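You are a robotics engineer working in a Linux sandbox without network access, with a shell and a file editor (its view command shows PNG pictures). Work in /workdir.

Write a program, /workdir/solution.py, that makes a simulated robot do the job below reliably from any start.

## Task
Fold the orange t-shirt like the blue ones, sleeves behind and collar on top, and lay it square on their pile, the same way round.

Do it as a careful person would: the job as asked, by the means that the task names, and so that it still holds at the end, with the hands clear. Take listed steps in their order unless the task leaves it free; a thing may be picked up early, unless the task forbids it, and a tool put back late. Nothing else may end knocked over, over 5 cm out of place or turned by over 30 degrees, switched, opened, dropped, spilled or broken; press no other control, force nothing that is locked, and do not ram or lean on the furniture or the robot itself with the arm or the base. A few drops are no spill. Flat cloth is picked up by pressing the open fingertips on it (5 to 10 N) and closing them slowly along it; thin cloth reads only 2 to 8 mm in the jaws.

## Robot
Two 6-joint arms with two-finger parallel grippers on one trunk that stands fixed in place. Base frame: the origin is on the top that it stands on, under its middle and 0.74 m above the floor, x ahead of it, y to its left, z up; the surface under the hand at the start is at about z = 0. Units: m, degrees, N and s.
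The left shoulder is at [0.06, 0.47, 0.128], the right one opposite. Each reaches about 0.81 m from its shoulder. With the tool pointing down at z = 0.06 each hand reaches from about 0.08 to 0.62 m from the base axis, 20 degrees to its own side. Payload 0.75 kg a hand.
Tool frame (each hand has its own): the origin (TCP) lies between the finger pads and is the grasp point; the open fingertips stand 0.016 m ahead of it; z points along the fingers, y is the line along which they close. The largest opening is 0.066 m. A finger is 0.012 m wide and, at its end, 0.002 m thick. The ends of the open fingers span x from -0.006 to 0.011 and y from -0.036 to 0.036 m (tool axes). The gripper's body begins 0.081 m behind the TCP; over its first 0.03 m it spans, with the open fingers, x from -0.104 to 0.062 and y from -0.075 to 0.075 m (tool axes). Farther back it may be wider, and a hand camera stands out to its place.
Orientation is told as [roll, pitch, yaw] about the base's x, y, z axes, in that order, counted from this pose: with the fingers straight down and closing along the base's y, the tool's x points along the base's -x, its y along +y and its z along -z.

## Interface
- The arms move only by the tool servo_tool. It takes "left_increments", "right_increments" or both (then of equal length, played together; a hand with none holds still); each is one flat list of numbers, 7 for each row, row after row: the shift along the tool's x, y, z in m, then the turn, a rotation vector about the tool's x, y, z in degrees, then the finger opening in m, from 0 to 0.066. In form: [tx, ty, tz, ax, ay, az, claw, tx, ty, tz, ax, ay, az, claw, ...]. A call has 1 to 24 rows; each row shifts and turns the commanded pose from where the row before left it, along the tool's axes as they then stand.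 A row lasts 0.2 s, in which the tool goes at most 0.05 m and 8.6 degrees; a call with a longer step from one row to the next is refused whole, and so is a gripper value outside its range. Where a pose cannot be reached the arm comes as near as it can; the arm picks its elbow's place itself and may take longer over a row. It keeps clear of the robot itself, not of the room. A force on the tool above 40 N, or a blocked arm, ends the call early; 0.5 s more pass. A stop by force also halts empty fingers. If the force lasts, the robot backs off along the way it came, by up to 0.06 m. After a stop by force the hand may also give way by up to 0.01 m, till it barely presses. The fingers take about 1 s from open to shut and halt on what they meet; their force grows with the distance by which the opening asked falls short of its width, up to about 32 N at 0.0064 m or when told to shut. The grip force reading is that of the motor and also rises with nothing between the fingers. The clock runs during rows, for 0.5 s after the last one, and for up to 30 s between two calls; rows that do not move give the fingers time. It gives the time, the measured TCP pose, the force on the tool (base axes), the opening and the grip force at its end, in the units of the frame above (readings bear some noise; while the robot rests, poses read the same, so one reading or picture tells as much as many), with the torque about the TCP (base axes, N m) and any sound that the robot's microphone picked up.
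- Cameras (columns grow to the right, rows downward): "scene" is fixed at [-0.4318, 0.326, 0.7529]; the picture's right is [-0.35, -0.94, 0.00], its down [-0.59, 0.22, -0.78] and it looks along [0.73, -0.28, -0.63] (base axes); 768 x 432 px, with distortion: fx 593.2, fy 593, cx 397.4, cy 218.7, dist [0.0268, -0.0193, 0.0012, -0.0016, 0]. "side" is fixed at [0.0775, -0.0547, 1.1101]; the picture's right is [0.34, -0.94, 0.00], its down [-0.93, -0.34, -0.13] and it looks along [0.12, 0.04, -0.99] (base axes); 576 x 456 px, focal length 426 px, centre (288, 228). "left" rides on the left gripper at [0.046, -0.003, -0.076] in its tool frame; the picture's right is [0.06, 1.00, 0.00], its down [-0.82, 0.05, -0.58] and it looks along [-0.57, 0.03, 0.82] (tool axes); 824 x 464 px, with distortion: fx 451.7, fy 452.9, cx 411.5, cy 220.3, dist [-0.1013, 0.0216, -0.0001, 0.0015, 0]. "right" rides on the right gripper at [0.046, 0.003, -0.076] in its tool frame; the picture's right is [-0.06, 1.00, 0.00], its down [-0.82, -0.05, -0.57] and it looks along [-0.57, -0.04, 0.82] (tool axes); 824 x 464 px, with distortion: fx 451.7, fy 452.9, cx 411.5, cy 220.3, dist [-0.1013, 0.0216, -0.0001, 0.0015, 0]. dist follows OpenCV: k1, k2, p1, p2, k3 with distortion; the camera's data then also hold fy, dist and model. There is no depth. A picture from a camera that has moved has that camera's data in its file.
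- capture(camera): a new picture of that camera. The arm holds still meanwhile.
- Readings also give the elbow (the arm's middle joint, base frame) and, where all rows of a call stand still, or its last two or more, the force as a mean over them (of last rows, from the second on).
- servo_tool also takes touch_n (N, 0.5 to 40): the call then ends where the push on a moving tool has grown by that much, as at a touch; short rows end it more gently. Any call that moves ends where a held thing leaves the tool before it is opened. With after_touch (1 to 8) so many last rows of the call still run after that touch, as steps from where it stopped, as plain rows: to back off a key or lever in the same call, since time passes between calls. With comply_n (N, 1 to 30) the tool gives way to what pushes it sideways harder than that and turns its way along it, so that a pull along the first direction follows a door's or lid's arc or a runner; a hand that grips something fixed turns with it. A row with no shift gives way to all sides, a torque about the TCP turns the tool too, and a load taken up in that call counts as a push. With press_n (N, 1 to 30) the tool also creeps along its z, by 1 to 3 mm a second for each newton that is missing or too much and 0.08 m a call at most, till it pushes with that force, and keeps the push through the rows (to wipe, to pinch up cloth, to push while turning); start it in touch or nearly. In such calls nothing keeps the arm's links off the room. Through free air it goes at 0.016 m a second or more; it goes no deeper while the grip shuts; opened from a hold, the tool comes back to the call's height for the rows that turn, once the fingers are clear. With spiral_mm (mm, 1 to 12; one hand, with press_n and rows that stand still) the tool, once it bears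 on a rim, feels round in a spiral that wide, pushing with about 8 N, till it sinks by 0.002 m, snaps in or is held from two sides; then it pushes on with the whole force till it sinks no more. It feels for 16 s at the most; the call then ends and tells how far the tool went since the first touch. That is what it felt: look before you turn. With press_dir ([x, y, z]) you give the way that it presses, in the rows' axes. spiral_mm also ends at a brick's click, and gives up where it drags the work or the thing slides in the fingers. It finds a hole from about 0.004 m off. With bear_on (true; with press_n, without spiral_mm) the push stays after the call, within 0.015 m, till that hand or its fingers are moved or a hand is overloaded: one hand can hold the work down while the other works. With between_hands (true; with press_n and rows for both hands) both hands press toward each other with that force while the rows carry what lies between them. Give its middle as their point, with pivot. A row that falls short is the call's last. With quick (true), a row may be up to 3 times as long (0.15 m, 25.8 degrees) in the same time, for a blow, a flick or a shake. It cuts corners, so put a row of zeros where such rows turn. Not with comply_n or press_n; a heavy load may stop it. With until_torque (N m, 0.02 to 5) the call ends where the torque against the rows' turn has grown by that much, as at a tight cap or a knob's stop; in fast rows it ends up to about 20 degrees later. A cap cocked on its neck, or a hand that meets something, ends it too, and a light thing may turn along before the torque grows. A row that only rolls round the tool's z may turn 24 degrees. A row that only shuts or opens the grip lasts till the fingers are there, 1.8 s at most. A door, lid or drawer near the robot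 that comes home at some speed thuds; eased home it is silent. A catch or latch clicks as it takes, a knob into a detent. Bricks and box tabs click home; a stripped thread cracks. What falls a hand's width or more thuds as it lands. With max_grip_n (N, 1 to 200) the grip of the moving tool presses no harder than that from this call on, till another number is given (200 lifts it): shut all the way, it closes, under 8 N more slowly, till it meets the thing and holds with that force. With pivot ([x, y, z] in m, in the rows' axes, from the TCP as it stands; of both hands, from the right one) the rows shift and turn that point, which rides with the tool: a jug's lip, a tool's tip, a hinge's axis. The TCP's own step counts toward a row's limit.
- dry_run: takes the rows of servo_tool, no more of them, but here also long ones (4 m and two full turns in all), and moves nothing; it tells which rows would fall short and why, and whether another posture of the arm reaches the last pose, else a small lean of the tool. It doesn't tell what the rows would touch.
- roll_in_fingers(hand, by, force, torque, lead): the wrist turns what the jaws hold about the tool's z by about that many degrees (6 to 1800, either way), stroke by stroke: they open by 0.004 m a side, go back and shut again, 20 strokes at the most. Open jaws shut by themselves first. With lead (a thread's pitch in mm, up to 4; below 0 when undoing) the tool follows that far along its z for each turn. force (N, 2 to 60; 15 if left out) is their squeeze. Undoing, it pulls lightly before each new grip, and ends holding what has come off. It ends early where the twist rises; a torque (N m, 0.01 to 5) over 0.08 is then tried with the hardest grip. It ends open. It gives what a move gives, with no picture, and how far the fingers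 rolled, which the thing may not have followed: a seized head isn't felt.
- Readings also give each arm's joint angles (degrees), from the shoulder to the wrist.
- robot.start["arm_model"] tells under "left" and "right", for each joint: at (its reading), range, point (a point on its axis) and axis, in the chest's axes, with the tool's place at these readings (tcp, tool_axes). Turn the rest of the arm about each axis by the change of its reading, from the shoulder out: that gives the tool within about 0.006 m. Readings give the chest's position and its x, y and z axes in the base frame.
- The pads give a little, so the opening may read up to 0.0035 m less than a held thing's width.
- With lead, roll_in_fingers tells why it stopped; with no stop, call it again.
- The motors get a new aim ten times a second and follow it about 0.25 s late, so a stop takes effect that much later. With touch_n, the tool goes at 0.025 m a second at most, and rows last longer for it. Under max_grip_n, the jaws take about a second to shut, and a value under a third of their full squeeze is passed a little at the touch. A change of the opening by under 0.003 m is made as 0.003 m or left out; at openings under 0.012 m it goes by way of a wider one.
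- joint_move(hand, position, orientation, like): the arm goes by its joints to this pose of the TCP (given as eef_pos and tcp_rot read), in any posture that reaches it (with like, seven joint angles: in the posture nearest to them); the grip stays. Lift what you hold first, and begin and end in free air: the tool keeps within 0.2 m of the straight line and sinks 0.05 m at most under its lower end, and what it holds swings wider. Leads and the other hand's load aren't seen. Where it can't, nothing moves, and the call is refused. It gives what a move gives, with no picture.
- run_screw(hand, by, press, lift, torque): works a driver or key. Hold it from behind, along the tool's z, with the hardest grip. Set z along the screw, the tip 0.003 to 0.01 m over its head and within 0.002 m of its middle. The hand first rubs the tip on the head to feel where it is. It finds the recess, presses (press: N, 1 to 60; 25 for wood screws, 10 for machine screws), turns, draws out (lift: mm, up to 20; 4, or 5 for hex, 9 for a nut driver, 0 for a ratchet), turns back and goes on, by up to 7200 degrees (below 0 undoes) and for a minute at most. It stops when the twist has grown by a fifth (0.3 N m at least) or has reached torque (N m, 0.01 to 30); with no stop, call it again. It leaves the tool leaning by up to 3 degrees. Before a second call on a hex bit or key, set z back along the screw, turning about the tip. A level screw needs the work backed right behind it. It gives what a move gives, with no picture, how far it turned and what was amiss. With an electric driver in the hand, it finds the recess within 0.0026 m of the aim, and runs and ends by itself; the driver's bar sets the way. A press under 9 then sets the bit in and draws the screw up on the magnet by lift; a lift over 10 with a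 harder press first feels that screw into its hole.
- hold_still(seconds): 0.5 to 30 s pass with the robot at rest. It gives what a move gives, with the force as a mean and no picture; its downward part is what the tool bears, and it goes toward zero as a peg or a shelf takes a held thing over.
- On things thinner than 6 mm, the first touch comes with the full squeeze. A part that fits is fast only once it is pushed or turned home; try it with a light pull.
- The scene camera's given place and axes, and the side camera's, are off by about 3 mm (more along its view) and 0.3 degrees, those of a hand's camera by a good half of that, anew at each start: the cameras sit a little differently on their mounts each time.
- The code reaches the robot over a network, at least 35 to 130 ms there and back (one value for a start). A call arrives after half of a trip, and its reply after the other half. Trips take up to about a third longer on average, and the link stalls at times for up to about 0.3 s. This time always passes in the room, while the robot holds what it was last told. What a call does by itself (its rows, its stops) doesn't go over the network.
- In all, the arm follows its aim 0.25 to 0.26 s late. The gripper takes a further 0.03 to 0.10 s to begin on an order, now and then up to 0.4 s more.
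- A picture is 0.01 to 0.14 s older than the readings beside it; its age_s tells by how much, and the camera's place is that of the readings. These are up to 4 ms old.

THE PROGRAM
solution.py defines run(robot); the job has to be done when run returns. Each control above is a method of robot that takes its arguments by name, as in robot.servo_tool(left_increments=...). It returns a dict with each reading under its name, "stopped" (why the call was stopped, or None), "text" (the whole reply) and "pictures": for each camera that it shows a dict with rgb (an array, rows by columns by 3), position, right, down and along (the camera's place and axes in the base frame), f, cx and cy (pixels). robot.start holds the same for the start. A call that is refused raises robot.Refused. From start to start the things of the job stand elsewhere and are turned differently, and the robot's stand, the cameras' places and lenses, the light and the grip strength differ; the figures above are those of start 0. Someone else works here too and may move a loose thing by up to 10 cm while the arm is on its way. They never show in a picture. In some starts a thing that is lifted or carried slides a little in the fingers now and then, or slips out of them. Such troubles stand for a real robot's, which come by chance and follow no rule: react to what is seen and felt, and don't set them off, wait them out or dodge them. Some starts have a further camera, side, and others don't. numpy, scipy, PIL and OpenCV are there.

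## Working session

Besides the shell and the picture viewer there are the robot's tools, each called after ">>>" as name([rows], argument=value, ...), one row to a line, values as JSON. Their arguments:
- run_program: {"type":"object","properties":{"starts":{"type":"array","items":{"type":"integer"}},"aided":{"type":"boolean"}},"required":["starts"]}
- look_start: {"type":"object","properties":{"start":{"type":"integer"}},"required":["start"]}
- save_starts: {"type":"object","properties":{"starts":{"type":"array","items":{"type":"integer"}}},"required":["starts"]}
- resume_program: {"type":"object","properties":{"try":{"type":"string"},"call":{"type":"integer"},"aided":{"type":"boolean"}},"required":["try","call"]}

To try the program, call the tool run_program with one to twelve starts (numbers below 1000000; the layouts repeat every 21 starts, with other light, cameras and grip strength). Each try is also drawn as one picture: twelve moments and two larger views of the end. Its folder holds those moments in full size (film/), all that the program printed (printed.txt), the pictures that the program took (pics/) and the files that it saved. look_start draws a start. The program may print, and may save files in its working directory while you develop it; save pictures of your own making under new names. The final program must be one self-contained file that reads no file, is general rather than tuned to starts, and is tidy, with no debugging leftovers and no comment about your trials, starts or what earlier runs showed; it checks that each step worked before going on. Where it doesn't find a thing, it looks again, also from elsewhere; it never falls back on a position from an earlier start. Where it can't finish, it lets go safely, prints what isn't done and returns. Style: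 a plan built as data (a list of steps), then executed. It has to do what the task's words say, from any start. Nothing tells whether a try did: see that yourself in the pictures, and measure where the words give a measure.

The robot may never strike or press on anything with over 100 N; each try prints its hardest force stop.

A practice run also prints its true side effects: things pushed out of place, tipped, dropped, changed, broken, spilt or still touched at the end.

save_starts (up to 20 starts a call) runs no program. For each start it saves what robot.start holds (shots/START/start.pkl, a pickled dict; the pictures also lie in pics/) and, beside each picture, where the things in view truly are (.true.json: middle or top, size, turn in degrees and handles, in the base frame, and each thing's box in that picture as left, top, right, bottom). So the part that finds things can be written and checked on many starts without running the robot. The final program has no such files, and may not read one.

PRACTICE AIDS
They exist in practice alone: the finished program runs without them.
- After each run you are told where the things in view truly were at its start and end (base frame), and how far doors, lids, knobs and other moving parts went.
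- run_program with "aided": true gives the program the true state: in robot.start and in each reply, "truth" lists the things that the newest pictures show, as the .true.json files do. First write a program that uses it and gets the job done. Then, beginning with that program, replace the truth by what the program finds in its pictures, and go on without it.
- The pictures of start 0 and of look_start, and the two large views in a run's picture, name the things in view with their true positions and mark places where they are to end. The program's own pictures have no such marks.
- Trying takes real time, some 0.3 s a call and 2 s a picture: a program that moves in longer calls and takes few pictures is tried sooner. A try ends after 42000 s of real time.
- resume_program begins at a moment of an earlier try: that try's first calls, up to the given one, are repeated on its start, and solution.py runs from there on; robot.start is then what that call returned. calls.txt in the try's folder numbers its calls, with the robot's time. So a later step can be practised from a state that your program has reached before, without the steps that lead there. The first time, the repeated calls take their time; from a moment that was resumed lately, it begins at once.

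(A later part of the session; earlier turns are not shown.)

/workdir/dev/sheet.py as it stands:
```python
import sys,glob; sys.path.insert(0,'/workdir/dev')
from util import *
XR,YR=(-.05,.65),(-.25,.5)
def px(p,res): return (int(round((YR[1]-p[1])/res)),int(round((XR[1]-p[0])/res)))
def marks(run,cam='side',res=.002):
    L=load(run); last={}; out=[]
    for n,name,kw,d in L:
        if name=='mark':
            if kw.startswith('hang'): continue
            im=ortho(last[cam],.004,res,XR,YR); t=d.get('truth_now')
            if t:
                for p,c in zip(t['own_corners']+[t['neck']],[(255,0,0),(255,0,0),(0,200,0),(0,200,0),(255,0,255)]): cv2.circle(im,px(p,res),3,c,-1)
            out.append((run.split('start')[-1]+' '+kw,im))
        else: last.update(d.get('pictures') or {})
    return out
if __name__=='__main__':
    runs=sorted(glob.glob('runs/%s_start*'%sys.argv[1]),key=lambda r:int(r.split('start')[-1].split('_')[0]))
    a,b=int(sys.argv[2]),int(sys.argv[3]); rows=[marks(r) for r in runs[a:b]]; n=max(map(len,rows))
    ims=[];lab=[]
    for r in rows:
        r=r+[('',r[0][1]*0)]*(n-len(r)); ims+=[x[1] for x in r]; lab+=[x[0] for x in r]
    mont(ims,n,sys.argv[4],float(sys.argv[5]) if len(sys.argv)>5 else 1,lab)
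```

```bash
cd /workdir; cat dev/e8.py dev/e9.py; echo ------; cat dev/lib3.py; echo -----; cat dev/t4.py dev/t5.py dev/t1.py dev/piles.py; ls runs
```

```text
def dry(b,ways):
    rows={}
    for h,t in ways.items():
        t=np.array([b.cmd[h]]+list(t)); R=Rot.from_matrix(axes(h,t))
        rows[h+'_increments']=np.c_[R[:-1].inv().apply(np.diff(t[:,:3],axis=0)),(R[:-1].inv()*R[1:]).as_rotvec(degrees=True),np.clip(t[1:,6],0,.066)].ravel().tolist()
    try: return b.r._r.dry_run(**rows)
    except b.r.Refused as e: return {'text':'REFUSED '+str(e)}
def run(robot):
    robot=Logged(robot); b=Bot(robot)
    b.move({h:[PARK[h]] for h in SH})
    b.move({'left':[V([.33,.3,.25],10,0,.04)]})
    first=True
    for az in (-70,-25):
      for z in (.02,.27):
        for s in (0,90,170):
          for t in (-15,0,15,30,45):
            for r in (.12,.15,.18,.21,.25,.29):
                p=SH['left'][:2]+r*np.array([np.cos(np.radians(az)),np.sin(np.radians(az))])
                q=SH['left'][:2]+.33*np.array([np.cos(np.radians(az)),np.sin(np.radians(az))])
                if s==170 and t not in(0,30): continue
                d=dry(b,{'left':[V([*q,.2],t,s/2,.04),V([*q,z],t,s,.04),V([*p,z],t,s,.04)]})
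                if first: log(d); first=False
                log('A',az,z,s,t,r,d['text'].replace('\n',' | ')[:400])
    for y in (-.1,-.19):
      for x in (.1,.06,.02,-.02,-.06):
        for t in (45,65):
          for l in (0,-20,-40,20):
            d=dry(b,{'left':[V([.25,y,.3],t,0,0,l),V([x,y,.27],t,0,0,l)]})
            log('B',x,y,t,l,d['text'].replace('\n',' | ')[:400])
    b.move({'right':[V([.3,-.25,.25],30,0,.04)]})
    for x,yc,z in ((.16,.15,.02),(.3,-.15,.3),(.33,-.22,.07)):
      for tl in (0,15,30,50):
        for tr in (0,20,35,50):
          for D in (.16,.14,.12):
            d=dry(b,{'left':[V([x,yc+.16,.2],tl,0,.04),V([x,yc+D/2,z],tl,0,.04)],'right':[V([x,yc-.16,.2],tr,0,.04),V([x,yc-D/2,z],tr,0,.04)]})
            log('C',x,yc,z,tl,tr,D,d['text'].replace('\n',' | ')[:500])
    log(robot.start['arm_model'])
def look(b,tag):
    pic=b.cap('side'); b.cap('scene'); b.r.mark(tag); return orange(rectify(pic,.004))
class Frame:
    def __init__(s,o,u): s.o=np.array(o); s.u=unit(u); s.v=np.array([-s.u[1],s.u[0]])
    def __call__(s,a,b): return s.o+a*s.u+b*s.v
    def inv(s,P): P=np.asarray(P)-s.o; return np.stack([P@s.u,P@s.v],-1)
def fit(m,u=(1.,0)):
    P=np.c_[GX[m],GY[m]]; F=Frame(P.mean(0),u)
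    for k in range(3):
        q=F.inv(P); e=q[:,0].max(); A=np.arange(e-.2,e-.06,.01)
        E=np.array([[q[abs(q[:,0]-a)<.003,1].min(),q[abs(q[:,0]-a)<.003,1].max()] for a in A])
        c=np.polyfit(A,E.mean(1),1); F=Frame(F(0,c[1]),F.u+c[0]*F.v)
    q=F.inv(P); mid=abs(q[:,1])<.08; F=Frame(F(q[mid,0].min(),0),F.u)
    log('fit',F.o,F.u,'width %.3f len %.3f'%(np.median(E[:,1]-E[:,0]),np.ptp(q[mid,0])))
    return F,F.inv(P)
def top(q,b): return q[abs(q[:,1]-b)<.004,0].min()
def carry(b,h,d,height,down=.02):
    g=b.cmd[h].copy(); z=.012; p=g[:2].copy(); ways=[]
    for t in np.linspace(.2,1,5):
        w=g.copy(); w[:2]=p+d*(1-np.cos(t*np.pi))/2; w[2]=z+down+height*np.sin(t*np.pi); w[5]=g[5]+np.degrees(azim(h,g)-azim(h,w)); ways.append(w)
    b.move({h:ways},speed=.03); b.show('carried',[h])
def letgo(b,hands,w=.025):
    b.play({h:[np.r_[b.cmd[h][:6],w]] for h in hands})
    b.move({h:[b.cmd[h]+np.r_[-axes(h,b.cmd[h])[:,2]*.04+[0,0,.05],0,0,0,0]] for h in hands},speed=.03)
def pinch(s,goals,w=.04,force=11,tilt={}):
    near={}
    for h,(p,along) in goals.items():
        g=np.r_[p[:2],0,s.attitude(h,p,along),w]
        if along is None: g[3]=max(g[3],tilt.get(h,0))
        g[:3]+=-axes(h,g)[:,2]*.016+[0,0,.012]; near[h]=g
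    s.move({h:[np.r_[g[:2],max(.1,min(.2,s.cmd[h][2])),g[3:]],g+[0,0,.05,0,0,0,0]] for h,g in near.items()})
    for h in near:
        s.cap(h); near[h][:2]-=.7*(s.pose(h)-s.cmd[h])[:2]
    s.move({h:[g-[0,0,.008,0,0,0,0]] for h,g in near.items()},speed=.02)
    for k in range(5):
        s.show('press',near); step={}
        for h in near:
            F=s.last[h+'_wrist_force'][2]; r=np.hypot(*(s.cmd[h]-np.r_[SH[h],0,0,0,0])[:2])
            if F<force-2.5: step[h]=[s.cmd[h]-[0,0,np.clip((force-F)*r*r/280+.001,.003,.014),0,0,0,0]]
        if not step: break
        s.play(step)
    s.play({h:[np.r_[s.cmd[h][:6],0]] for h in near}); s.show('shut',near)
    s.move({h:[np.r_[s.cmd[h][:2],.04,s.cmd[h][3:]]] for h in near},speed=.03); s.show('lifted',near)
    return all(s.last[h+'_opening']>.0005 for h in near)
def park(b,hands=SH): b.move({h:[PARK[h]] for h in hands})
def run(robot):
    robot=Logged(robot); b=Bot(robot); b.cmd={h:PARK[h].copy() for h in SH}
    m=look(b,'begin'); F,q=fit(m)
    S=.125
    pinch(b,{'left':(F(top(q,S)+.02,S),None),'right':(F(top(q,-S)+.02,-S),None)},tilt={'left':0,'right':20})
    G=Frame([.135,.165],[np.cos(-.12),np.sin(-.12)])
    def at(a,z,D=2*S-.012): return {'left':V([*G(a,D/2),z],0 if z<.1 else 20),'right':V([*G(a,-D/2),z],20)}
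    ways=[at(.1,.2),at(.28,.42)]
    b.move({h:[w[h] for w in ways] for h in SH},wait=2); b.show('hang'); b.cap('scene'); robot.mark('hang')
    ways=[at(.36,.36),at(.12,.08),at(.045,.03)]
    b.move({h:[w[h] for w in ways] for h in SH}); b.show('laid')
    letgo(b,SH); park(b); m=look(b,'flat'); F,q=fit(m)
    W=.088
    for h,sg in (('right',-1),('left',1)):
        k=np.argmax(q[:,1]*sg+.2*q[:,0]*(q[:,0]<.2)); p,_=inward(m,F(*q[k]),.022,.05); a,bb=F.inv(p)
        pinch(b,{h:(p,None)}); carry(b,h,F(a,2*sg*W-bb)-p,.75*(abs(bb)-W)); letgo(b,[h]); park(b,[h]); m=look(b,'sleeve '+h)
        q=F.inv(np.c_[GX[m],GY[m]]); k=np.argmax(q[:,1]*sg+.6*q[:,0]); a,bb=q[k]+[-.025,-sg*.012]; p=F(a,bb)
        pinch(b,{'left':(p,None)}); carry(b,'left',F(a,2*sg*W-bb)-p,.6*(abs(bb)-W),.012); letgo(b,['left']); park(b,['left']); m=look(b,'hem '+h)
        q=F.inv(np.c_[GX[m],GY[m]])
    F,q=fit(m); S=.068
    pinch(b,{'left':(F(top(q,S)+.028,S),None),'right':(F(top(q,-S)+.028,-S),None)},tilt={'left':10,'right':30})
    P=robot.pile; an=np.radians(P['yaw']+90); T=Frame(P['centre'][:2],[np.cos(an),np.sin(an)]); L=np.ptp(q[:,0])-.028
    ways=[]
    for G,a,z in ((F,.16,.2),(F,.3,L+.06)): ways.append({'left':V([*G(a,S),z],30),'right':V([*G(a,-S),z],30)})
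    def at(a,z): return {'left':V([*T(a,S),z+.042],30),'right':V([*T(a,-S),z+.042],0)}
    up=.229-.028; low=L-up
    ways.append(at(-.115+low,L+.04))
    b.move({h:[w[h] for w in ways] for h in SH},wait=2); b.show('over pile'); look(b,'over')
    ways=[at(-.115+low,L),at(-.115,up)]
    b.move({h:[w[h] for w in ways] for h in SH},speed=.035); b.show('half'); look(b,'half')
    ways=[at(-.115+up*.6,up*.55+.02),at(-.115+up,.035)]
    b.move({h:[w[h] for w in ways] for h in SH},speed=.035); b.show('end'); look(b,'held')
    letgo(b,SH); park(b); look(b,'done')
------
def look(b,tag):
    pic=b.cap('side'); b.cap('scene'); b.r.mark(tag); return orange(rectify(pic,.004))
class Frame:
    def __init__(s,o,u): s.o=np.array(o); s.u=unit(u); s.v=np.array([-s.u[1],s.u[0]])
    def __call__(s,a,b): return s.o+a*s.u+b*s.v
    def inv(s,P): P=np.asarray(P)-s.o; return np.stack([P@s.u,P@s.v],-1)
def fit(m,u=(1.,0)):
    P=np.c_[GX[m],GY[m]]; F=Frame(P.mean(0),u)
    for k in range(3):
        q=F.inv(P); e=q[:,0].max(); A=np.arange(e-.2,e-.06,.01)
        E=np.array([[q[abs(q[:,0]-a)<.003,1].min(),q[abs(q[:,0]-a)<.003,1].max()] for a in A])
        c=np.polyfit(A,E.mean(1),1); F=Frame(F(0,c[1]),F.u+c[0]*F.v)
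    q=F.inv(P); mid=abs(q[:,1])<.08; F=Frame(F(q[mid,0].min(),0),F.u)
    log('fit',F.o,F.u,'width %.3f len %.3f'%(np.median(E[:,1]-E[:,0]),np.ptp(q[mid,0])))
    return F,F.inv(P)
def top(q,b): return q[abs(q[:,1]-b)<.004,0].min()
def carry(b,h,d,height,down=.02):
    g=b.cmd[h].copy(); z=.012; p=g[:2].copy(); ways=[]
    for t in np.linspace(.2,1,5):
        w=g.copy(); w[:2]=p+d*(1-np.cos(t*np.pi))/2; w[2]=z+down+height*np.sin(t*np.pi); w[5]=g[5]+np.degrees(azim(h,g)-azim(h,w)); ways.append(w)
    b.move({h:ways},speed=.03); b.show('carried',[h])
def letgo(b,hands,w=.025):
    b.play({h:[np.r_[b.cmd[h][:6],w]] for h in hands})
    b.move({h:[b.cmd[h]+np.r_[-axes(h,b.cmd[h])[:,2]*.04+[0,0,.05],0,0,0,0]] for h in hands},speed=.03)
def pinch(s,goals,w=.04,force=11,tilt={}):
    near={}
    for h,(p,along) in goals.items():
        g=np.r_[p[:2],0,s.attitude(h,p,along),w]
        if along is None: g[3]=max(g[3],tilt.get(h,0))
        g[:3]+=-axes(h,g)[:,2]*.016+[0,0,.012]; near[h]=g
    s.move({h:[np.r_[g[:2],max(.1,min(.2,s.cmd[h][2])),g[3:]],g+[0,0,.05,0,0,0,0]] for h,g in near.items()})
    for h in near:
        s.cap(h); near[h][:2]-=.7*(s.pose(h)-s.cmd[h])[:2]
    s.move({h:[g-[0,0,.008,0,0,0,0]] for h,g in near.items()},speed=.02)
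    for k in range(5):
        s.show('press',near); step={}
        for h in near:
            F=s.last[h+'_wrist_force'][2]; r=np.hypot(*(s.cmd[h]-np.r_[SH[h],0,0,0,0])[:2])
            if F<force-2.5: step[h]=[s.cmd[h]-[0,0,np.clip((force-F)*r*r/280+.001,.003,.014),0,0,0,0]]
        if not step: break
        s.play(step)
    s.play({h:[np.r_[s.cmd[h][:6],0]] for h in near}); s.show('shut',near)
    s.move({h:[np.r_[s.cmd[h][:2],.04,s.cmd[h][3:]]] for h in near},speed=.03); s.show('lifted',near)
    return all(s.last[h+'_opening']>.0005 for h in near)
def park(b,hands=SH): b.move({h:[PARK[h]] for h in hands})
def wrap(a): return (a+180)%360-180
class Pair:
    """both hands holding a line of cloth"""
    def __init__(s,b):
        s.b=b; d=(b.pose('left')-b.pose('right'))[:2]; s.D=np.linalg.norm(d); s.ang=np.degrees(np.arctan2(d[1],d[0])); s.extra=0
        s.yaw={h:b.cmd[h][5]+np.degrees(azim(h,b.cmd[h]))-s.ang for h in SH}
        s.c=(b.pose('left')+b.pose('right'))[:2]/2
    def at(s,c,z,ang=None,tilt={}):
        ang=s.ang if ang is None else ang; u=np.array([np.cos(np.radians(ang)),np.sin(np.radians(ang))]); out={}
        for h,sg in (('left',1),('right',-1)):
            p=np.array(c)+sg*u*(s.D+s.extra)/2
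            out[h]=V([*p,z],tilt.get(h,0),wrap(s.yaw[h]+ang-np.degrees(azim(h,p))))
        return out
    def go(s,ways,**kw): return s.b.move({h:[w[h] for w in ways] for h in SH},**kw)
    def gap(s): return np.linalg.norm((s.b.pose('left')-s.b.pose('right'))[:3])
-----
import sys,glob,time,json; sys.path.insert(0,'/workdir/dev')
import pickle
exec(open('src/a_head.py').read()+open('src/b_see.py').read())
np.set_printoptions(precision=3,suppress=True,linewidth=200)
data=pickle.load(open('/tmp/views.pkl','rb'))
rows=[];turns=[]
for tag,v,t in data:
    if not tag.startswith('007'): continue
    p=Picture(v['side']); seen=p.read(p.orange,GRID,.006); s=Shirt(seen); o,u=s.neck(); n=below(t['neck'])
    K=below(np.r_[t['own_corners'],[t['neck']]]); d=abs(s.outline[:,None]-s.outline); i,j=np.unravel_index(d.argmax(),d.shape)
    ends=['%s%.0f'%('HHSSN'[abs(K-s.outline[k]).argmin()],abs(K-s.outline[k]).min()*100) for k in(i,j)]
    h=Picture(v['left']); a0=h.axes.copy(); h.align(seen,.006); r=Rotation.from_matrix(h.axes.T@a0).as_rotvec(degrees=True); turns.append(r)
    rows.append((u*1000,tag[9:],'err %.0f'%(abs(o[0]-n)*1000),'neck on outline %.0f'%(abs(s.outline-n).min()*1000),'white %.1f'%(s.white.sum()*.04),'len %.2f'%d.max(),ends,np.round(r,1)))
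for r in sorted(rows): print('%.1f'%r[0],*r[1:])
turns=np.array(turns); print(turns.mean(0),turns.std(0))
import sys,glob,time,json; sys.path.insert(0,'/workdir/dev')
import pickle
exec(open('src/a_head.py').read()+open('src/b_see.py').read())
np.set_printoptions(precision=3,suppress=True,linewidth=200)
E={}
for d in sorted(glob.glob('shots/*'),key=lambda s:int(s.split('/')[1])):
    s=pickle.load(open(d+'/start.pkl','rb')); tr=[]
    for f in glob.glob(d+'/pics/*.true.json'):
        j=json.load(open(f)); tr+=j if isinstance(j,list) else j.get('things',[])
    t=[o for o in tr if 'blue' in o['name'] and o['centre'][2]>.02][0]; T=Frame(below(t['centre']),heading(t['yaw']+90)); row='%6s'%d[6:]
    for cams in (['side'],['scene']):
        P=[Picture(s['pictures'][c]) for c in cams]; b=largest(np.max([p.read(p.blue,GRID,PILE_TOP) for p in P],0)>.5)
        if b.sum()<500: row+=' | %-40s'%'none'; continue
        t0=time.time(); F,q=fit_pile(P,Frame(GRID[b].mean(),1),.06,50); e=T.own(F.origin)*1000; da=wrap(angle(F.axis/T.axis))
        row+=' | %-5s e=%6.1f %6.1f da=%5.1f q=%.2f %.1fs'%(cams[0],e.real,e.imag,da,q,time.time()-t0); E.setdefault(cams[0],[]).append([e.real,e.imag,da,q])
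    print(row)
for c,e in E.items(): e=np.array(e); g=e[e[:,3]>.7]; print(c,len(g),g.mean(0),g.std(0))
import sys,glob; sys.path.insert(0,'/workdir/dev')
from util import *
D=[]; data=[]
for r in sorted(glob.glob('runs/007_start*'))+sorted(glob.glob('runs/01[0-6]_start*')):
    last={}
    for n,name,kw,d in load(r):
        if name!='mark': last.update(d.get('pictures') or {}); continue
        t=d.get('truth_now')
        if kw.startswith('hang') or not t: continue
        P=np.array(t['own_corners']+[t['neck']]); f=lambda i,j:np.linalg.norm(P[i]-P[j])
        D.append([f(0,1),f(2,3),max(f(0,3),f(1,2)),max(f(0,2),f(1,3)),max(f(0,4),f(1,4)),max(f(2,4),f(3,4))])
        data.append((r[5:]+' '+kw,{k:last[k] for k in last},t))
D=np.array(D); print(np.sort(D,0)[-8:])
pickle.dump(data,open('/tmp/views.pkl','wb'))
s=pickle.load(open('shots/0/start.pkl','rb')); print([ (j['at'],j['range']) for j in s['arm_model']['left']['joints']] if 'joints' in s['arm_model']['left'] else s['arm_model']['left'])
for k in range(21):
    s=pickle.load(open('shots/%d/start.pkl'%k,'rb')); p=s['pictures']; print(k,np.array(p['scene']['position']),np.array(p['scene']['along']),round(p['scene']['f']),'|',np.array(p['side']['position']),np.array(p['side']['along']),round(p['side']['f']),p['side']['rgb'].shape[:2])
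ims=[]
for tag in ('007_start7 two2','007_start9 two2','007_start0 two0','007_start17 two0'):
    v=[x for x in data if x[0]==tag][0][1]; ims+=[ortho(v['left'],.004,.00125,(.0,.65),(-.2,.5))]
mont(ims,4,'view/a.png',1,['']*4)
import json,glob,numpy as np
np.set_printoptions(precision=3,suppress=True,linewidth=200)
rows=[]
for d in sorted(glob.glob('shots/*'),key=lambda s:(int(s.split('/')[1])%21,int(s.split('/')[1]))):
    T={}
    for f in glob.glob(d+'/pics/*.true.json'):
        for o in json.load(open(f))['things']:
            k=o['name']+('T' if 'blue' in o['name'] and o['centre'][2]>.02 else ''); T[k]=o
    p=T['folded blue t-shirtT']; c=np.array(p['centre'][:2]); a=np.radians(p['yaw']+90); u=np.array([np.cos(a),np.sin(a)]); v=np.array([-u[1],u[0]])
    FL=c+.105*u+.07*v; NL=c-.115*u+.07*v; NR=c-.115*u-.07*v
    b=T.get('shallow washing basket',{}).get('centre',[0,0,0])
    n=int(d.split('/')[1])
    print('%7d %2d'%(n,n%21),c,round(np.degrees(a)),p['size'],'FL',FL,'r=%.2f'%np.hypot(*(FL-[.06,.47])),'NL',NL,'r=%.2f'%np.hypot(*(NL-[.06,.47])),'rNR=%.2f'%np.hypot(*(NR-[.06,-.47])),'heap',T['orange t-shirt']['centre'][:2],'basket',b[:2])
003_start0
004_start0
004_start5
004_start9
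005_start0
005_start11
005_start12
005_start13
005_start14
005_start15
005_start16
005_start18
005_start19
005_start2
005_start4
005_start8
007_start0
007_start1
007_start10
007_start12
007_start15
007_start17
007_start2
007_start5
007_start6
007_start7
007_start8
007_start9
008_start0
009_start0
010_start7
011_start7
012_start7
013_start7
014_start7
015_start7
016_start7
017_start7
018_start7
019_start7
020_start7
021_start7
022_start7
023_start7
024_start7
025_start7
026_start7
027_start7
028_start7
029_start7
030_start7
031_start7
032_start7
033_start7
034_start7
035_start7
```

```bash
cd /workdir; ls runs/007_start7; cat runs/007_start7/calls.txt | head -100; grep -l "two0\|lay2" -r dev runs/*/*.py 2>/dev/null; cat dev/lib1.py | head -5
```

```text
calls.txt
film
film.png
log.pkl
log.txt
pics
printed.txt
solution.py
1 2.0 s servo_tool
2 2.1 s capture
3 6.3 s servo_tool
4 6.3 s capture
5 7.7 s servo_tool
6 8.4 s servo_tool
7 10.0 s servo_tool
8 11.4 s servo_tool
9 14.7 s servo_tool
10 14.8 s capture
11 18.7 s servo_tool
12 19.9 s servo_tool
13 24.8 s servo_tool
14 26.8 s servo_tool
15 26.9 s capture
16 28.8 s servo_tool
17 28.9 s capture
18 32.7 s servo_tool
19 32.7 s capture
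20 34.1 s servo_tool
21 34.9 s servo_tool
22 35.6 s servo_tool
23 41.2 s servo_tool
24 42.5 s servo_tool
25 46.1 s servo_tool
26 46.1 s capture
27 50.1 s servo_tool
28 51.4 s servo_tool
29 56.4 s servo_tool
30 58.3 s servo_tool
31 58.4 s capture
32 60.4 s servo_tool
33 60.4 s capture
34 64.4 s servo_tool
35 64.5 s capture
36 64.6 s capture
37 66.0 s servo_tool
38 66.7 s servo_tool
39 67.5 s servo_tool
40 69.5 s servo_tool
41 70.8 s servo_tool
42 74.0 s servo_tool
43 74.0 s capture
44 77.5 s servo_tool
45 79.1 s servo_tool
46 84.2 s servo_tool
47 86.4 s servo_tool
48 86.5 s capture
49 88.5 s servo_tool
50 88.5 s capture
51 93.5 s servo_tool
52 93.6 s capture
53 93.7 s capture
54 95.1 s servo_tool
55 95.9 s servo_tool
56 96.7 s servo_tool
57 98.8 s servo_tool
58 100.2 s servo_tool
59 103.3 s servo_tool
60 103.4 s capture
61 106.8 s servo_tool
62 109.6 s servo_tool
63 113.8 s servo_tool
64 115.9 s servo_tool
65 115.9 s capture
66 117.9 s servo_tool
67 117.9 s capture
68 122.2 s servo_tool
69 122.2 s capture
70 122.3 s capture
71 123.7 s servo_tool
72 124.5 s servo_tool
73 125.2 s servo_tool
74 127.2 s servo_tool
75 128.5 s servo_tool
76 129.7 s servo_tool
77 134.2 s servo_tool
78 136.2 s servo_tool
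79 136.2 s capture
80 138.2 s servo_tool
81 138.3 s capture
dev/t1.py
dev/t2.py
runs/007_start0/solution.py
runs/007_start1/solution.py
runs/007_start10/solution.py
runs/007_start12/solution.py
runs/007_start15/solution.py
runs/007_start17/solution.py
runs/007_start2/solution.py
runs/007_start5/solution.py
runs/007_start6/solution.py
runs/007_start7/solution.py
runs/007_start8/solution.py
runs/007_start9/solution.py
import os, time, pickle
import numpy as np, cv2
from scipy.spatial.transform import Rotation as Rot
np.set_printoptions(precision=3,suppress=True,linewidth=200)
R0=np.diag([-1.,1,-1])
```

```bash
cd /workdir; python3 dev/sheet.py 007 0 6 view/a.png 0.75; python3 dev/sheet.py 007 6 12 view/b.png 0.75; python3 dev/piles.py | awk 'NR%2==1' | cut -c1-170
```

```text
      0  0 [ 0.259 -0.218] -17 [0.189, 0.229, 0.021] FL [ 0.38  -0.182] r=0.73 NL [ 0.169 -0.117] r=0.60 rNR=0.23 heap [0.158, 0.187] basket [0.48, 0.65]
     42  0 [ 0.259 -0.218] -17 [0.189, 0.229, 0.021] FL [ 0.38  -0.182] r=0.73 NL [ 0.169 -0.117] r=0.60 rNR=0.23 heap [0.158, 0.187] basket [0.48, 0.65]
 333333  0 [ 0.259 -0.218] -17 [0.189, 0.229, 0.021] FL [ 0.38  -0.182] r=0.73 NL [ 0.169 -0.117] r=0.60 rNR=0.23 heap [0.158, 0.187] basket [0.48, 0.65]
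      1  1 [ 0.073 -0.228] 15 [0.189, 0.229, 0.021] FL [ 0.156 -0.133] r=0.61 NL [-0.056 -0.19 ] r=0.67 rNR=0.17 heap [0.12, 0.149] basket [0.43, 0.6]
      2  2 [ 0.207 -0.188] -6 [0.189, 0.229, 0.021] FL [ 0.319 -0.129] r=0.65 NL [ 0.1   -0.106] r=0.58 rNR=0.23 heap [0.147, 0.06] basket [0.43, 0.6]
 250007  2 [ 0.207 -0.188] -6 [0.189, 0.229, 0.021] FL [ 0.319 -0.129] r=0.65 NL [ 0.1   -0.106] r=0.58 rNR=0.23 heap [0.147, 0.06] basket [0.43, 0.6]
      3  3 [ 0.233 -0.251] -14 [0.189, 0.229, 0.021] FL [ 0.352 -0.208] r=0.74 NL [ 0.138 -0.155] r=0.63 rNR=0.18 heap [0.219, 0.025] basket [0.48, 0.55]
      4  4 [ 0.099 -0.216] -17 [0.189, 0.229, 0.021] FL [ 0.22 -0.18] r=0.67 NL [ 0.009 -0.115] r=0.59 rNR=0.24 heap [0.069, 0.162] basket [0, 0]
      5  5 [ 0.24  -0.265] 0 [0.189, 0.229, 0.021] FL [ 0.345 -0.195] r=0.72 NL [ 0.125 -0.195] r=0.67 rNR=0.15 heap [0.237, 0.173] basket [0.48, 0.65]
   2504  5 [ 0.24  -0.265] 0 [0.189, 0.229, 0.021] FL [ 0.345 -0.195] r=0.72 NL [ 0.125 -0.195] r=0.67 rNR=0.15 heap [0.237, 0.173] basket [0.48, 0.65]
      6  6 [ 0.156 -0.177] -7 [0.189, 0.229, 0.021] FL [ 0.269 -0.12 ] r=0.63 NL [ 0.05  -0.094] r=0.56 rNR=0.24 heap [0.232, 0.161] basket [0.48, 0.6]
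   7777  7 [ 0.24  -0.138] 26 [0.189, 0.229, 0.021] FL [ 0.304 -0.029] r=0.56 NL [ 0.106 -0.125] r=0.60 rNR=0.24 heap [0.158, 0.177] basket [0, 0]
 950950  7 [ 0.24  -0.138] 26 [0.189, 0.229, 0.021] FL [ 0.304 -0.029] r=0.56 NL [ 0.106 -0.125] r=0.60 rNR=0.24 heap [0.158, 0.177] basket [0.48, 0.65]
      9  9 [ 0.192 -0.201] -18 [0.189, 0.229, 0.021] FL [ 0.313 -0.167] r=0.69 NL [ 0.104 -0.099] r=0.57 rNR=0.24 heap [0.23, 0.156] basket [0.48, 0.65]
     10 10 [ 0.252 -0.206] 1 [0.189, 0.229, 0.021] FL [ 0.356 -0.134] r=0.67 NL [ 0.136 -0.138] r=0.61 rNR=0.21 heap [0.168, 0.085] basket [0.48, 0.6]
     11 11 [ 0.254 -0.226] -25 [0.189, 0.229, 0.021] FL [ 0.379 -0.207] r=0.75 NL [ 0.179 -0.114] r=0.60 rNR=0.24 heap [0.162, 0.073] basket [0, 0]
     13 13 [ 0.179 -0.214] -27 [0.189, 0.229, 0.021] FL [ 0.304 -0.199] r=0.71 NL [ 0.108 -0.099] r=0.57 rNR=0.25 heap [0.134, 0.122] basket [0.43, 0.65]
 480011 14 [ 0.151 -0.202] 27 [0.189, 0.229, 0.021] FL [ 0.213 -0.092] r=0.58 NL [ 0.017 -0.192] r=0.66 rNR=0.15 heap [0.112, 0.142] basket [0, 0]
     16 16 [ 0.151 -0.214] 31 [0.189, 0.229, 0.021] FL [ 0.205 -0.1  ] r=0.59 NL [ 0.016 -0.213] r=0.68 rNR=0.14 heap [0.173, 0.164] basket [0.48, 0.65]
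     17 17 [ 0.108 -0.205] 8 [0.189, 0.229, 0.021] FL [ 0.202 -0.121] r=0.61 NL [-0.016 -0.152] r=0.63 rNR=0.19 heap [0.182, 0.132] basket [0.43, 0.6]
     18 18 [ 0.22  -0.255] -15 [0.189, 0.229, 0.021] FL [ 0.34  -0.215] r=0.74 NL [ 0.127 -0.158] r=0.63 rNR=0.18 heap [0.245, 0.071] basket [0.48, 0.55]
 123456 18 [ 0.22  -0.255] -15 [0.189, 0.229, 0.021] FL [ 0.34  -0.215] r=0.74 NL [ 0.127 -0.158] r=0.63 rNR=0.18 heap [0.245, 0.071] basket [0.48, 0.55]
     20 20 [ 0.222 -0.246] 9 [0.189, 0.229, 0.021] FL [ 0.315 -0.16 ] r=0.68 NL [ 0.097 -0.195] r=0.67 rNR=0.15 heap [0.228, 0.053] basket [0.48, 0.55]
```

```bash
cd /workdir; sed -n '/^def look/,$p' runs/007_start7/solution.py | cut -c1-260; cat runs/007_start7/log.txt | cut -c1-200 | head -70
```

```text
def look(b,tag):
    b.move({'left':[V([.36,.22,.48],38,165,.066)]},speed=.1,turn=20,quick=True); b.cap('left')
    b.move({'left':[PARK['left']]},speed=.1,turn=20,quick=True)
    pic=b.cap('side'); b.r.mark(tag); return orange(rectify(pic,.005))
def hang_lay(b):
    A=np.array([.17,.31]); B=np.array([.49,-.09])
    b.move({'left':[V([.22,.22,.35],20),V([*A,.58],45)]},wait=1); b.show('hang',['left']); b.cap('scene'); b.r.mark('hang')
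    b.move({'left':[V([*B,.04],40)]}); b.show('laid',['left'])
    b.release(['left']); return B
def two(b,m,i,j,D,L,out):
    pts=np.array(b.r.truth['own_corners'])[[i,j],:2]; pts=pts[np.argsort(-pts[:,1]+pts[:,0]*.3)]
    if not b.pinch({h:inward(m,p) for h,p in zip(SH,pts)}):
        b.release(SH); return False
    yc=.15; x0,x1=(.13,.5) if out else (.48,.14)
    def at(x,z,d=D,t=0): return {'left':V([x,yc+d/2,z],t),'right':V([x,yc-d/2,z],t)}
    up={h:b.cmd[h]+[0,0,.15,0,0,0,0] for h in SH}
    xs=.2 if out else .42
    ways=[up,at(xs,L+.03,D,20)]
    b.move({h:[w[h] for w in ways] for h in SH},wait=1); b.show('hang2'); b.cap('scene'); b.r.mark('hang2')
    ways=[at(x0,L-.04,D,20),at((x0+x1*3)/4,.09),at(x1,.035)]
    b.move({h:[w[h] for w in ways] for h in SH}); b.show('laid2')
    b.release(SH); return True
def run(robot):
    robot=Logged(robot); b=Bot(robot)
    b.move({h:[PARK[h]] for h in SH})
    m=orange(rectify(b.cap('side'),.01)); c=outline(m)
    a=START_NO*2.4; d=np.array([np.cos(a),np.sin(a)])
    if d[0]<0 and c[:,0].min()<.08: d[0]*=-1
    for k in range(3):
        p=c[np.argmax(c@d)]
        if b.pinch({'left':inward(m,p,.02+.01*k)}): break
    B=hang_lay(b); m=look(b,'lay1')
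    for k in range(3):
        c=outline(m); p=c[np.argmax(np.linalg.norm(c-B,axis=1))]
        if b.pinch({'left':inward(m,p,.02+.01*k)}): break
    B=hang_lay(b); m=look(b,'lay2')
    for rnd in range(3):
        pts=np.array(robot.truth['own_corners'])[:,:2]; c=outline(m)
        hull=place(cv2.convexHull(cell(c).astype(np.float32))[:,0])
        depth=[np.linalg.norm(hull-p,axis=1).min() for p in pts]
        opts=[(0,1,.27,.42,-.02),(2,3,.42,.36,0),(0,2,.29,.38,0),(1,3,.29,.38,0)]
        i,j,D,L,_=min([o for o in opts if np.linalg.norm(pts[o[0]]-pts[o[1]])>.1],key=lambda o:max(depth[o[0]],depth[o[1]])+o[4]*(rnd>0))
        log('pair',i,j,np.array(depth))
        two(b,m,i,j,D,L,(START_NO+rnd)%2==0); m=look(b,'two%d'%rnd)
    press t=7.7 left [0.207 0.106 0.023] [0. 1. 6.] err mm [6.4 1.2 3.1] F [2.0, -0.8, 7.2] op 0.04 0.0
    press t=8.4 left [0.207 0.105 0.022] [0. 1. 6.] err mm [6.6 0.3 5.4] F [1.6, 0.6, 10.9] op 0.04 0.2
    shut t=10.0 left [0.204 0.103 0.022] [1. 1. 6.] err mm [ 3.5 -2.2  4.9] F [-0.6, -0.7, 9.7] op 0.004 32.7
    lifted t=11.4 left [0.201 0.111 0.064] [-2.  1.  6.] err mm [  1.2   6.1 -12.6] F [0.2, -0.2, -5.5] op 0.0037 33.3
    hang t=14.7 left [0.165 0.309 0.579] [47.  2. -0.] err mm [-5.3 -0.6 -1.4] F [1.5, 2.3, -14.7] op 0.0037 32.4
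#10 t=14.7 real=233 hang hem [[0.193, 0.268, 0.359], [0.122, 0.315, 0.2]] slv [[0.152, 0.369, 0.184], [0.158, 0.254, 0.537]] neck [0.221, 0.301, 0.392] open 0.1
    laid t=18.7 left [ 0.487 -0.089  0.033] [39.  1. -1.] err mm [-2.7  0.7 -7. ] F [-13.9, 17.0, 1.1] op 0.004 33.1
#17 t=28.8 real=392 lay1 hem [[0.4, 0.03, 0.002], [0.249, 0.128, 0.002]] slv [[0.256, 0.207, 0.003], [0.488, -0.135, 0.001]] neck [0.439, 0.072, 0.002] open 0.32
    press t=34.1 left [0.258 0.192 0.022] [ 0.  1. -2.] err mm [5.  2.  2.3] F [1.1, -1.2, 4.3] op 0.0394 0.0
    press t=34.9 left [0.258 0.192 0.019] [ 0.  1. -2.] err mm [5.1 1.7 2.7] F [0.9, -1.2, 5.2] op 0.0394 0.2
    press t=35.6 left [0.259 0.191 0.018] [ 1.  1. -2.] err mm [5.5 0.8 5.7] F [-0.4, 0.0, 10.7] op 0.0394 0.1
    shut t=41.2 left [0.258 0.189 0.018] [ 1.  1. -2.] err mm [ 4.6 -1.1  5.5] F [-1.2, 0.1, 9.0] op 0.0037 9.7
    lifted t=42.5 left [0.253 0.196 0.064] [-1.  1. -2.] err mm [ 0.3  6.1 -8.4] F [-1.4, -0.7, -6.1] op 0.0037 9.1
    hang t=46.1 left [0.165 0.308 0.58 ] [47.  2.  0.] err mm [-5.5 -2.  -0.1] F [-0.7, -2.6, 12.8] op 0.0037 9.2
#26 t=46.1 real=625 hang hem [[0.128, 0.301, 0.085], [0.251, 0.317, 0.24]] slv [[0.167, 0.31, 0.563], [0.204, 0.269, 0.112]] neck [0.19, 0.311, 0.341] open 0.12
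    laid t=50.1 left [ 0.489 -0.088  0.032] [39.  1. -1.] err mm [-1.2  1.8 -7.9] F [-13.8, 16.9, 0.9] op 0.0037 9.1
#33 t=60.4 real=764 lay2 hem [[0.18, 0.21, 0.002], [0.402, 0.108, 0.002]] slv [[0.521, -0.087, 0.027], [0.322, 0.184, 0.007]] neck [0.388, 0.075, 0.01] open 0.4
pair 0 2 [0.004 0.042 0.005 0.031]
    press t=66.0 left [0.2   0.202 0.022] [ 0.  1. 37.] err mm [5.8 0.5 2.2] F [1.3, 0.4, 3.2] op 0.0397 0.0
    press t=66.0 right [ 0.504 -0.087  0.023] [  3.  -3. -37.] err mm [2.4 0.3 2.7] F [7.2, 5.8, 5.9] op 0.0415 0.1
    press t=66.7 left [0.2   0.203 0.019] [ 0.  1. 37.] err mm [5.5 0.9 2.5] F [1.1, -1.6, 4.7] op 0.0397 0.0
    press t=66.7 right [ 0.505 -0.086  0.022] [  4.  -3. -37.] err mm [3.5 1.4 9.3] F [7.8, 6.3, 11.5] op 0.0412 0.0
    press t=67.5 left [0.2   0.202 0.018] [ 1.  1. 37.] err mm [ 6.  -0.1  4.8] F [1.0, 1.1, 12.7] op 0.0394 0.0
    press t=67.5 right [ 0.505 -0.086  0.022] [  4.  -3. -37.] err mm [3.5 1.4 9.3] F [7.9, 5.6, 10.9] op 0.0412 0.1
    shut t=69.5 left [0.2   0.2   0.018] [ 1.  1. 37.] err mm [ 5.7 -1.6  4.5] F [-0.5, 0.1, 9.5] op 0.0034 32.8
    shut t=69.5 right [ 0.505 -0.084  0.022] [  4.  -3. -37.] err mm [2.8 2.9 9.4] F [1.2, 3.0, 8.6] op 0.0043 33.5
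    lifted t=70.8 left [0.196 0.208 0.066] [-1.  1. 38.] err mm [ 1.6  6.2 -7.4] F [0.7, -0.4, -6.3] op 0.0034 32.8
    lifted t=70.8 right [ 0.5   -0.089  0.054] [  2.  -3. -37.] err mm [ -2.   -2.2 -18.2] F [-1.7, -1.5, -4.8] op 0.004 33.3
    hang2 t=74.0 left [0.418 0.293 0.409] [19.  0.  0.] err mm [-2.2 -1.8 -0.9] F [-11.1, 4.5, -12.9] op 0.0034 32.8
    hang2 t=74.0 right [0.426 0.01  0.393] [53. -1.  0.] err mm [  5.7   4.6 -16.8] F [12.5, 16.7, 11.2] op 0.0037 32.6
#43 t=74.0 real=1006 hang2 hem [[0.405, 0.3, 0.386], [0.474, 0.21, 0.146]] slv [[0.43, 0.005, 0.401], [0.44, 0.275, 0.064]] neck [0.492, 0.057, 0.159] open 0.2
    laid2 t=77.5 left [0.144 0.297 0.035] [-0.  1. -1.] err mm [ 4.5  2.3 -0.3] F [4.5, -5.7, -1.3] op 0.0034 32.8
    laid2 t=77.5 right [0.149 0.002 0.026] [-1. -1.  1.] err mm [ 9.5 -3.  -9.4] F [3.8, 12.7, 1.4] op 0.0037 33.2
#50 t=88.5 real=1184 two0 hem [[0.132, 0.32, 0.012], [0.378, 0.16, 0.012]] slv [[0.133, 0.003, 0.011], [0.468, 0.223, 0.005]] neck [0.355, -0.012, 0.018] open 0.51
pair 2 3 [0.003 0.068 0.011 0.011]
    press t=95.1 left [0.452 0.22  0.024] [ 0.  1. 47.] err mm [3.5 2.5 3.7] F [1.3, -0.2, 4.3] op 0.0394 0.1
    press t=95.1 right [ 0.146 -0.01   0.025] [ 0. -1. 48.] err mm [3.6 0.6 5.1] F [-0.2, 1.2, 10.2] op 0.0391 0.0
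    press t=95.9 left [0.452 0.219 0.019] [ 0.  0. 47.] err mm [3.7 2.2 4.8] F [1.0, -1.2, 4.7] op 0.0394 0.0
    press t=95.9 right [ 0.146 -0.01   0.025] [ 0. -1. 48.] err mm [3.7 0.6 4.9] F [-0.7, 2.8, 11.1] op 0.0391 0.2
    press t=96.7 left [0.454 0.218 0.018] [ 1.  0. 47.] err mm [ 5.2  1.1 10.1] F [-0.4, -0.4, 10.1] op 0.0391 0.0
    press t=96.7 right [ 0.146 -0.01   0.025] [ 0. -1. 48.] err mm [3.7 0.5 4.8] F [-0.5, 1.2, 11.7] op 0.0391 0.0
    shut t=98.8 left [0.454 0.215 0.018] [ 1.  0. 47.] err mm [ 5.3 -2.2  9.9] F [2.9, -2.5, 10.8] op 0.0031 32.6
    shut t=98.8 right [ 0.149 -0.009  0.024] [ 1. -1. 48.] err mm [6.3 1.7 4.2] F [0.8, 4.6, 9.1] op 0.0043 32.7
    lifted t=100.2 left [0.445 0.221 0.055] [-2.  0. 47.] err mm [ -3.4   3.7 -12.7] F [0.4, -0.1, -5.8] op 0.0031 33.2
    lifted t=100.2 right [ 0.147 -0.018  0.062] [-2. -1. 47.] err mm [  4.9  -7.7 -18.1] F [1.0, 0.0, -5.3] op 0.0043 33.3
    hang2 t=103.3 left [0.198 0.357 0.386] [20.  1.  1.] err mm [-1.9 -3.2 -4. ] F [1.3, -4.0, -5.5] op 0.0031 32.7
    hang2 t=103.3 right [ 0.193 -0.05   0.375] [18. -1.  0.] err mm [ -6.6  10.1 -15.2] F [-0.1, 5.4, -5.4] op 0.0043 32.9
#60 t=103.3 real=1405 hang2 hem [[0.177, 0.286, 0.065], [0.186, -0.02, 0.072]] slv [[0.214, -0.029, 0.374], [0.214, 0.346, 0.38]] neck [0.239, 0.125, 0.308] open 0.2
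    laid2 t=106.8 left [0.495 0.351 0.035] [-0. -0.  0.] err mm [-4.6 -8.8  0.1] F [-10.9, -0.1, -0.3] op 0.0031 32.5
    laid2 t=106.8 right [ 0.49  -0.052  0.035] [ 6. -0.  0.] err mm [-9.7  7.7  0.2] F [-15.0, -11.7, 0.1] op 0.0043 33.1
#67 t=117.9 real=1527 two1 hem [[0.196, 0.262, 0.002], [0.217, -0.032, 0.02]] slv [[0.504, -0.127, 0.008], [0.494, 0.361, 0.005]] neck [0.562, 0.116, 0.002] open 0.8
pair 0 1 [0.004 0.005 0.003 0.008]
    press t=123.7 left [0.211 0.25  0.022] [ 0.  1. 11.] err mm [4.2 1.2 2. ] F [2.0, -0.2, 3.3] op 0.0391 0.0
    press t=123.7 right [ 0.226 -0.011  0.05 ] [ 2. -1. -5.] err mm [ 2.8  4.4 30.4] F [-2.0, -0.7, 39.1] op 0.04 0.1
    press t=124.5 left [0.211 0.249 0.02 ] [ 0.  1. 11.] err mm [4.1 0.9 3.1] F [1.3, -0.2, 5.3] op 0.0391 0.1
    press t=124.5 right [ 0.227 -0.01   0.05 ] [ 2. -1. -5.] err mm [ 3.   5.2 29.6] F [-2.8, -1.8, 34.2] op 0.04 0.1
    press t=125.2 left [0.212 0.249 0.018] [ 1.  1. 11.] err mm [4.6 0.4 4. ] F [1.4, -1.4, 9.0] op 0.0387 0.0
    press t=125.2 right [ 0.227 -0.01   0.05 ] [ 3. -1. -5.] err mm [ 3.1  6.  30.1] F [-4.4, -4.6, 37.0] op 0.04 0.1
    shut t=127.2 left [0.211 0.247 0.018] [ 1.  1. 11.] err mm [ 4.1 -1.4  3.8] F [-3.0, 1.6, 8.9] op 0.0034 32.9
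    shut t=127.2 right [ 0.245 -0.014  0.051] [ 3. -2. -4.] err mm [21.5  1.8 31.2] F [1.4, -6.6, 30.3] op 0.0 26.2
    lifted t=128.5 left [0.207 0.254 0.069] [-1.  1. 11.] err mm [-0.   5.4 -5.1] F [-0.4, 0.3, -6.2] op 0.0031 32.9
    lifted t=128.5 right [ 0.227 -0.022  0.062] [-2. -1. -5.] err mm [  3.3  -6.9 -17.8] F [0.7, -0.1, -6.2] op 0.0 26.0
#81 t=138.2 real=1608 two2 hem [[0.185, 0.273, 0.007], [0.199, -0.011, 0.008]] slv [[0.499, -0.128, 0.009], [0.489, 0.362, 0.005]] neck [0.562, 0.116, 0.002] open 0.82
```

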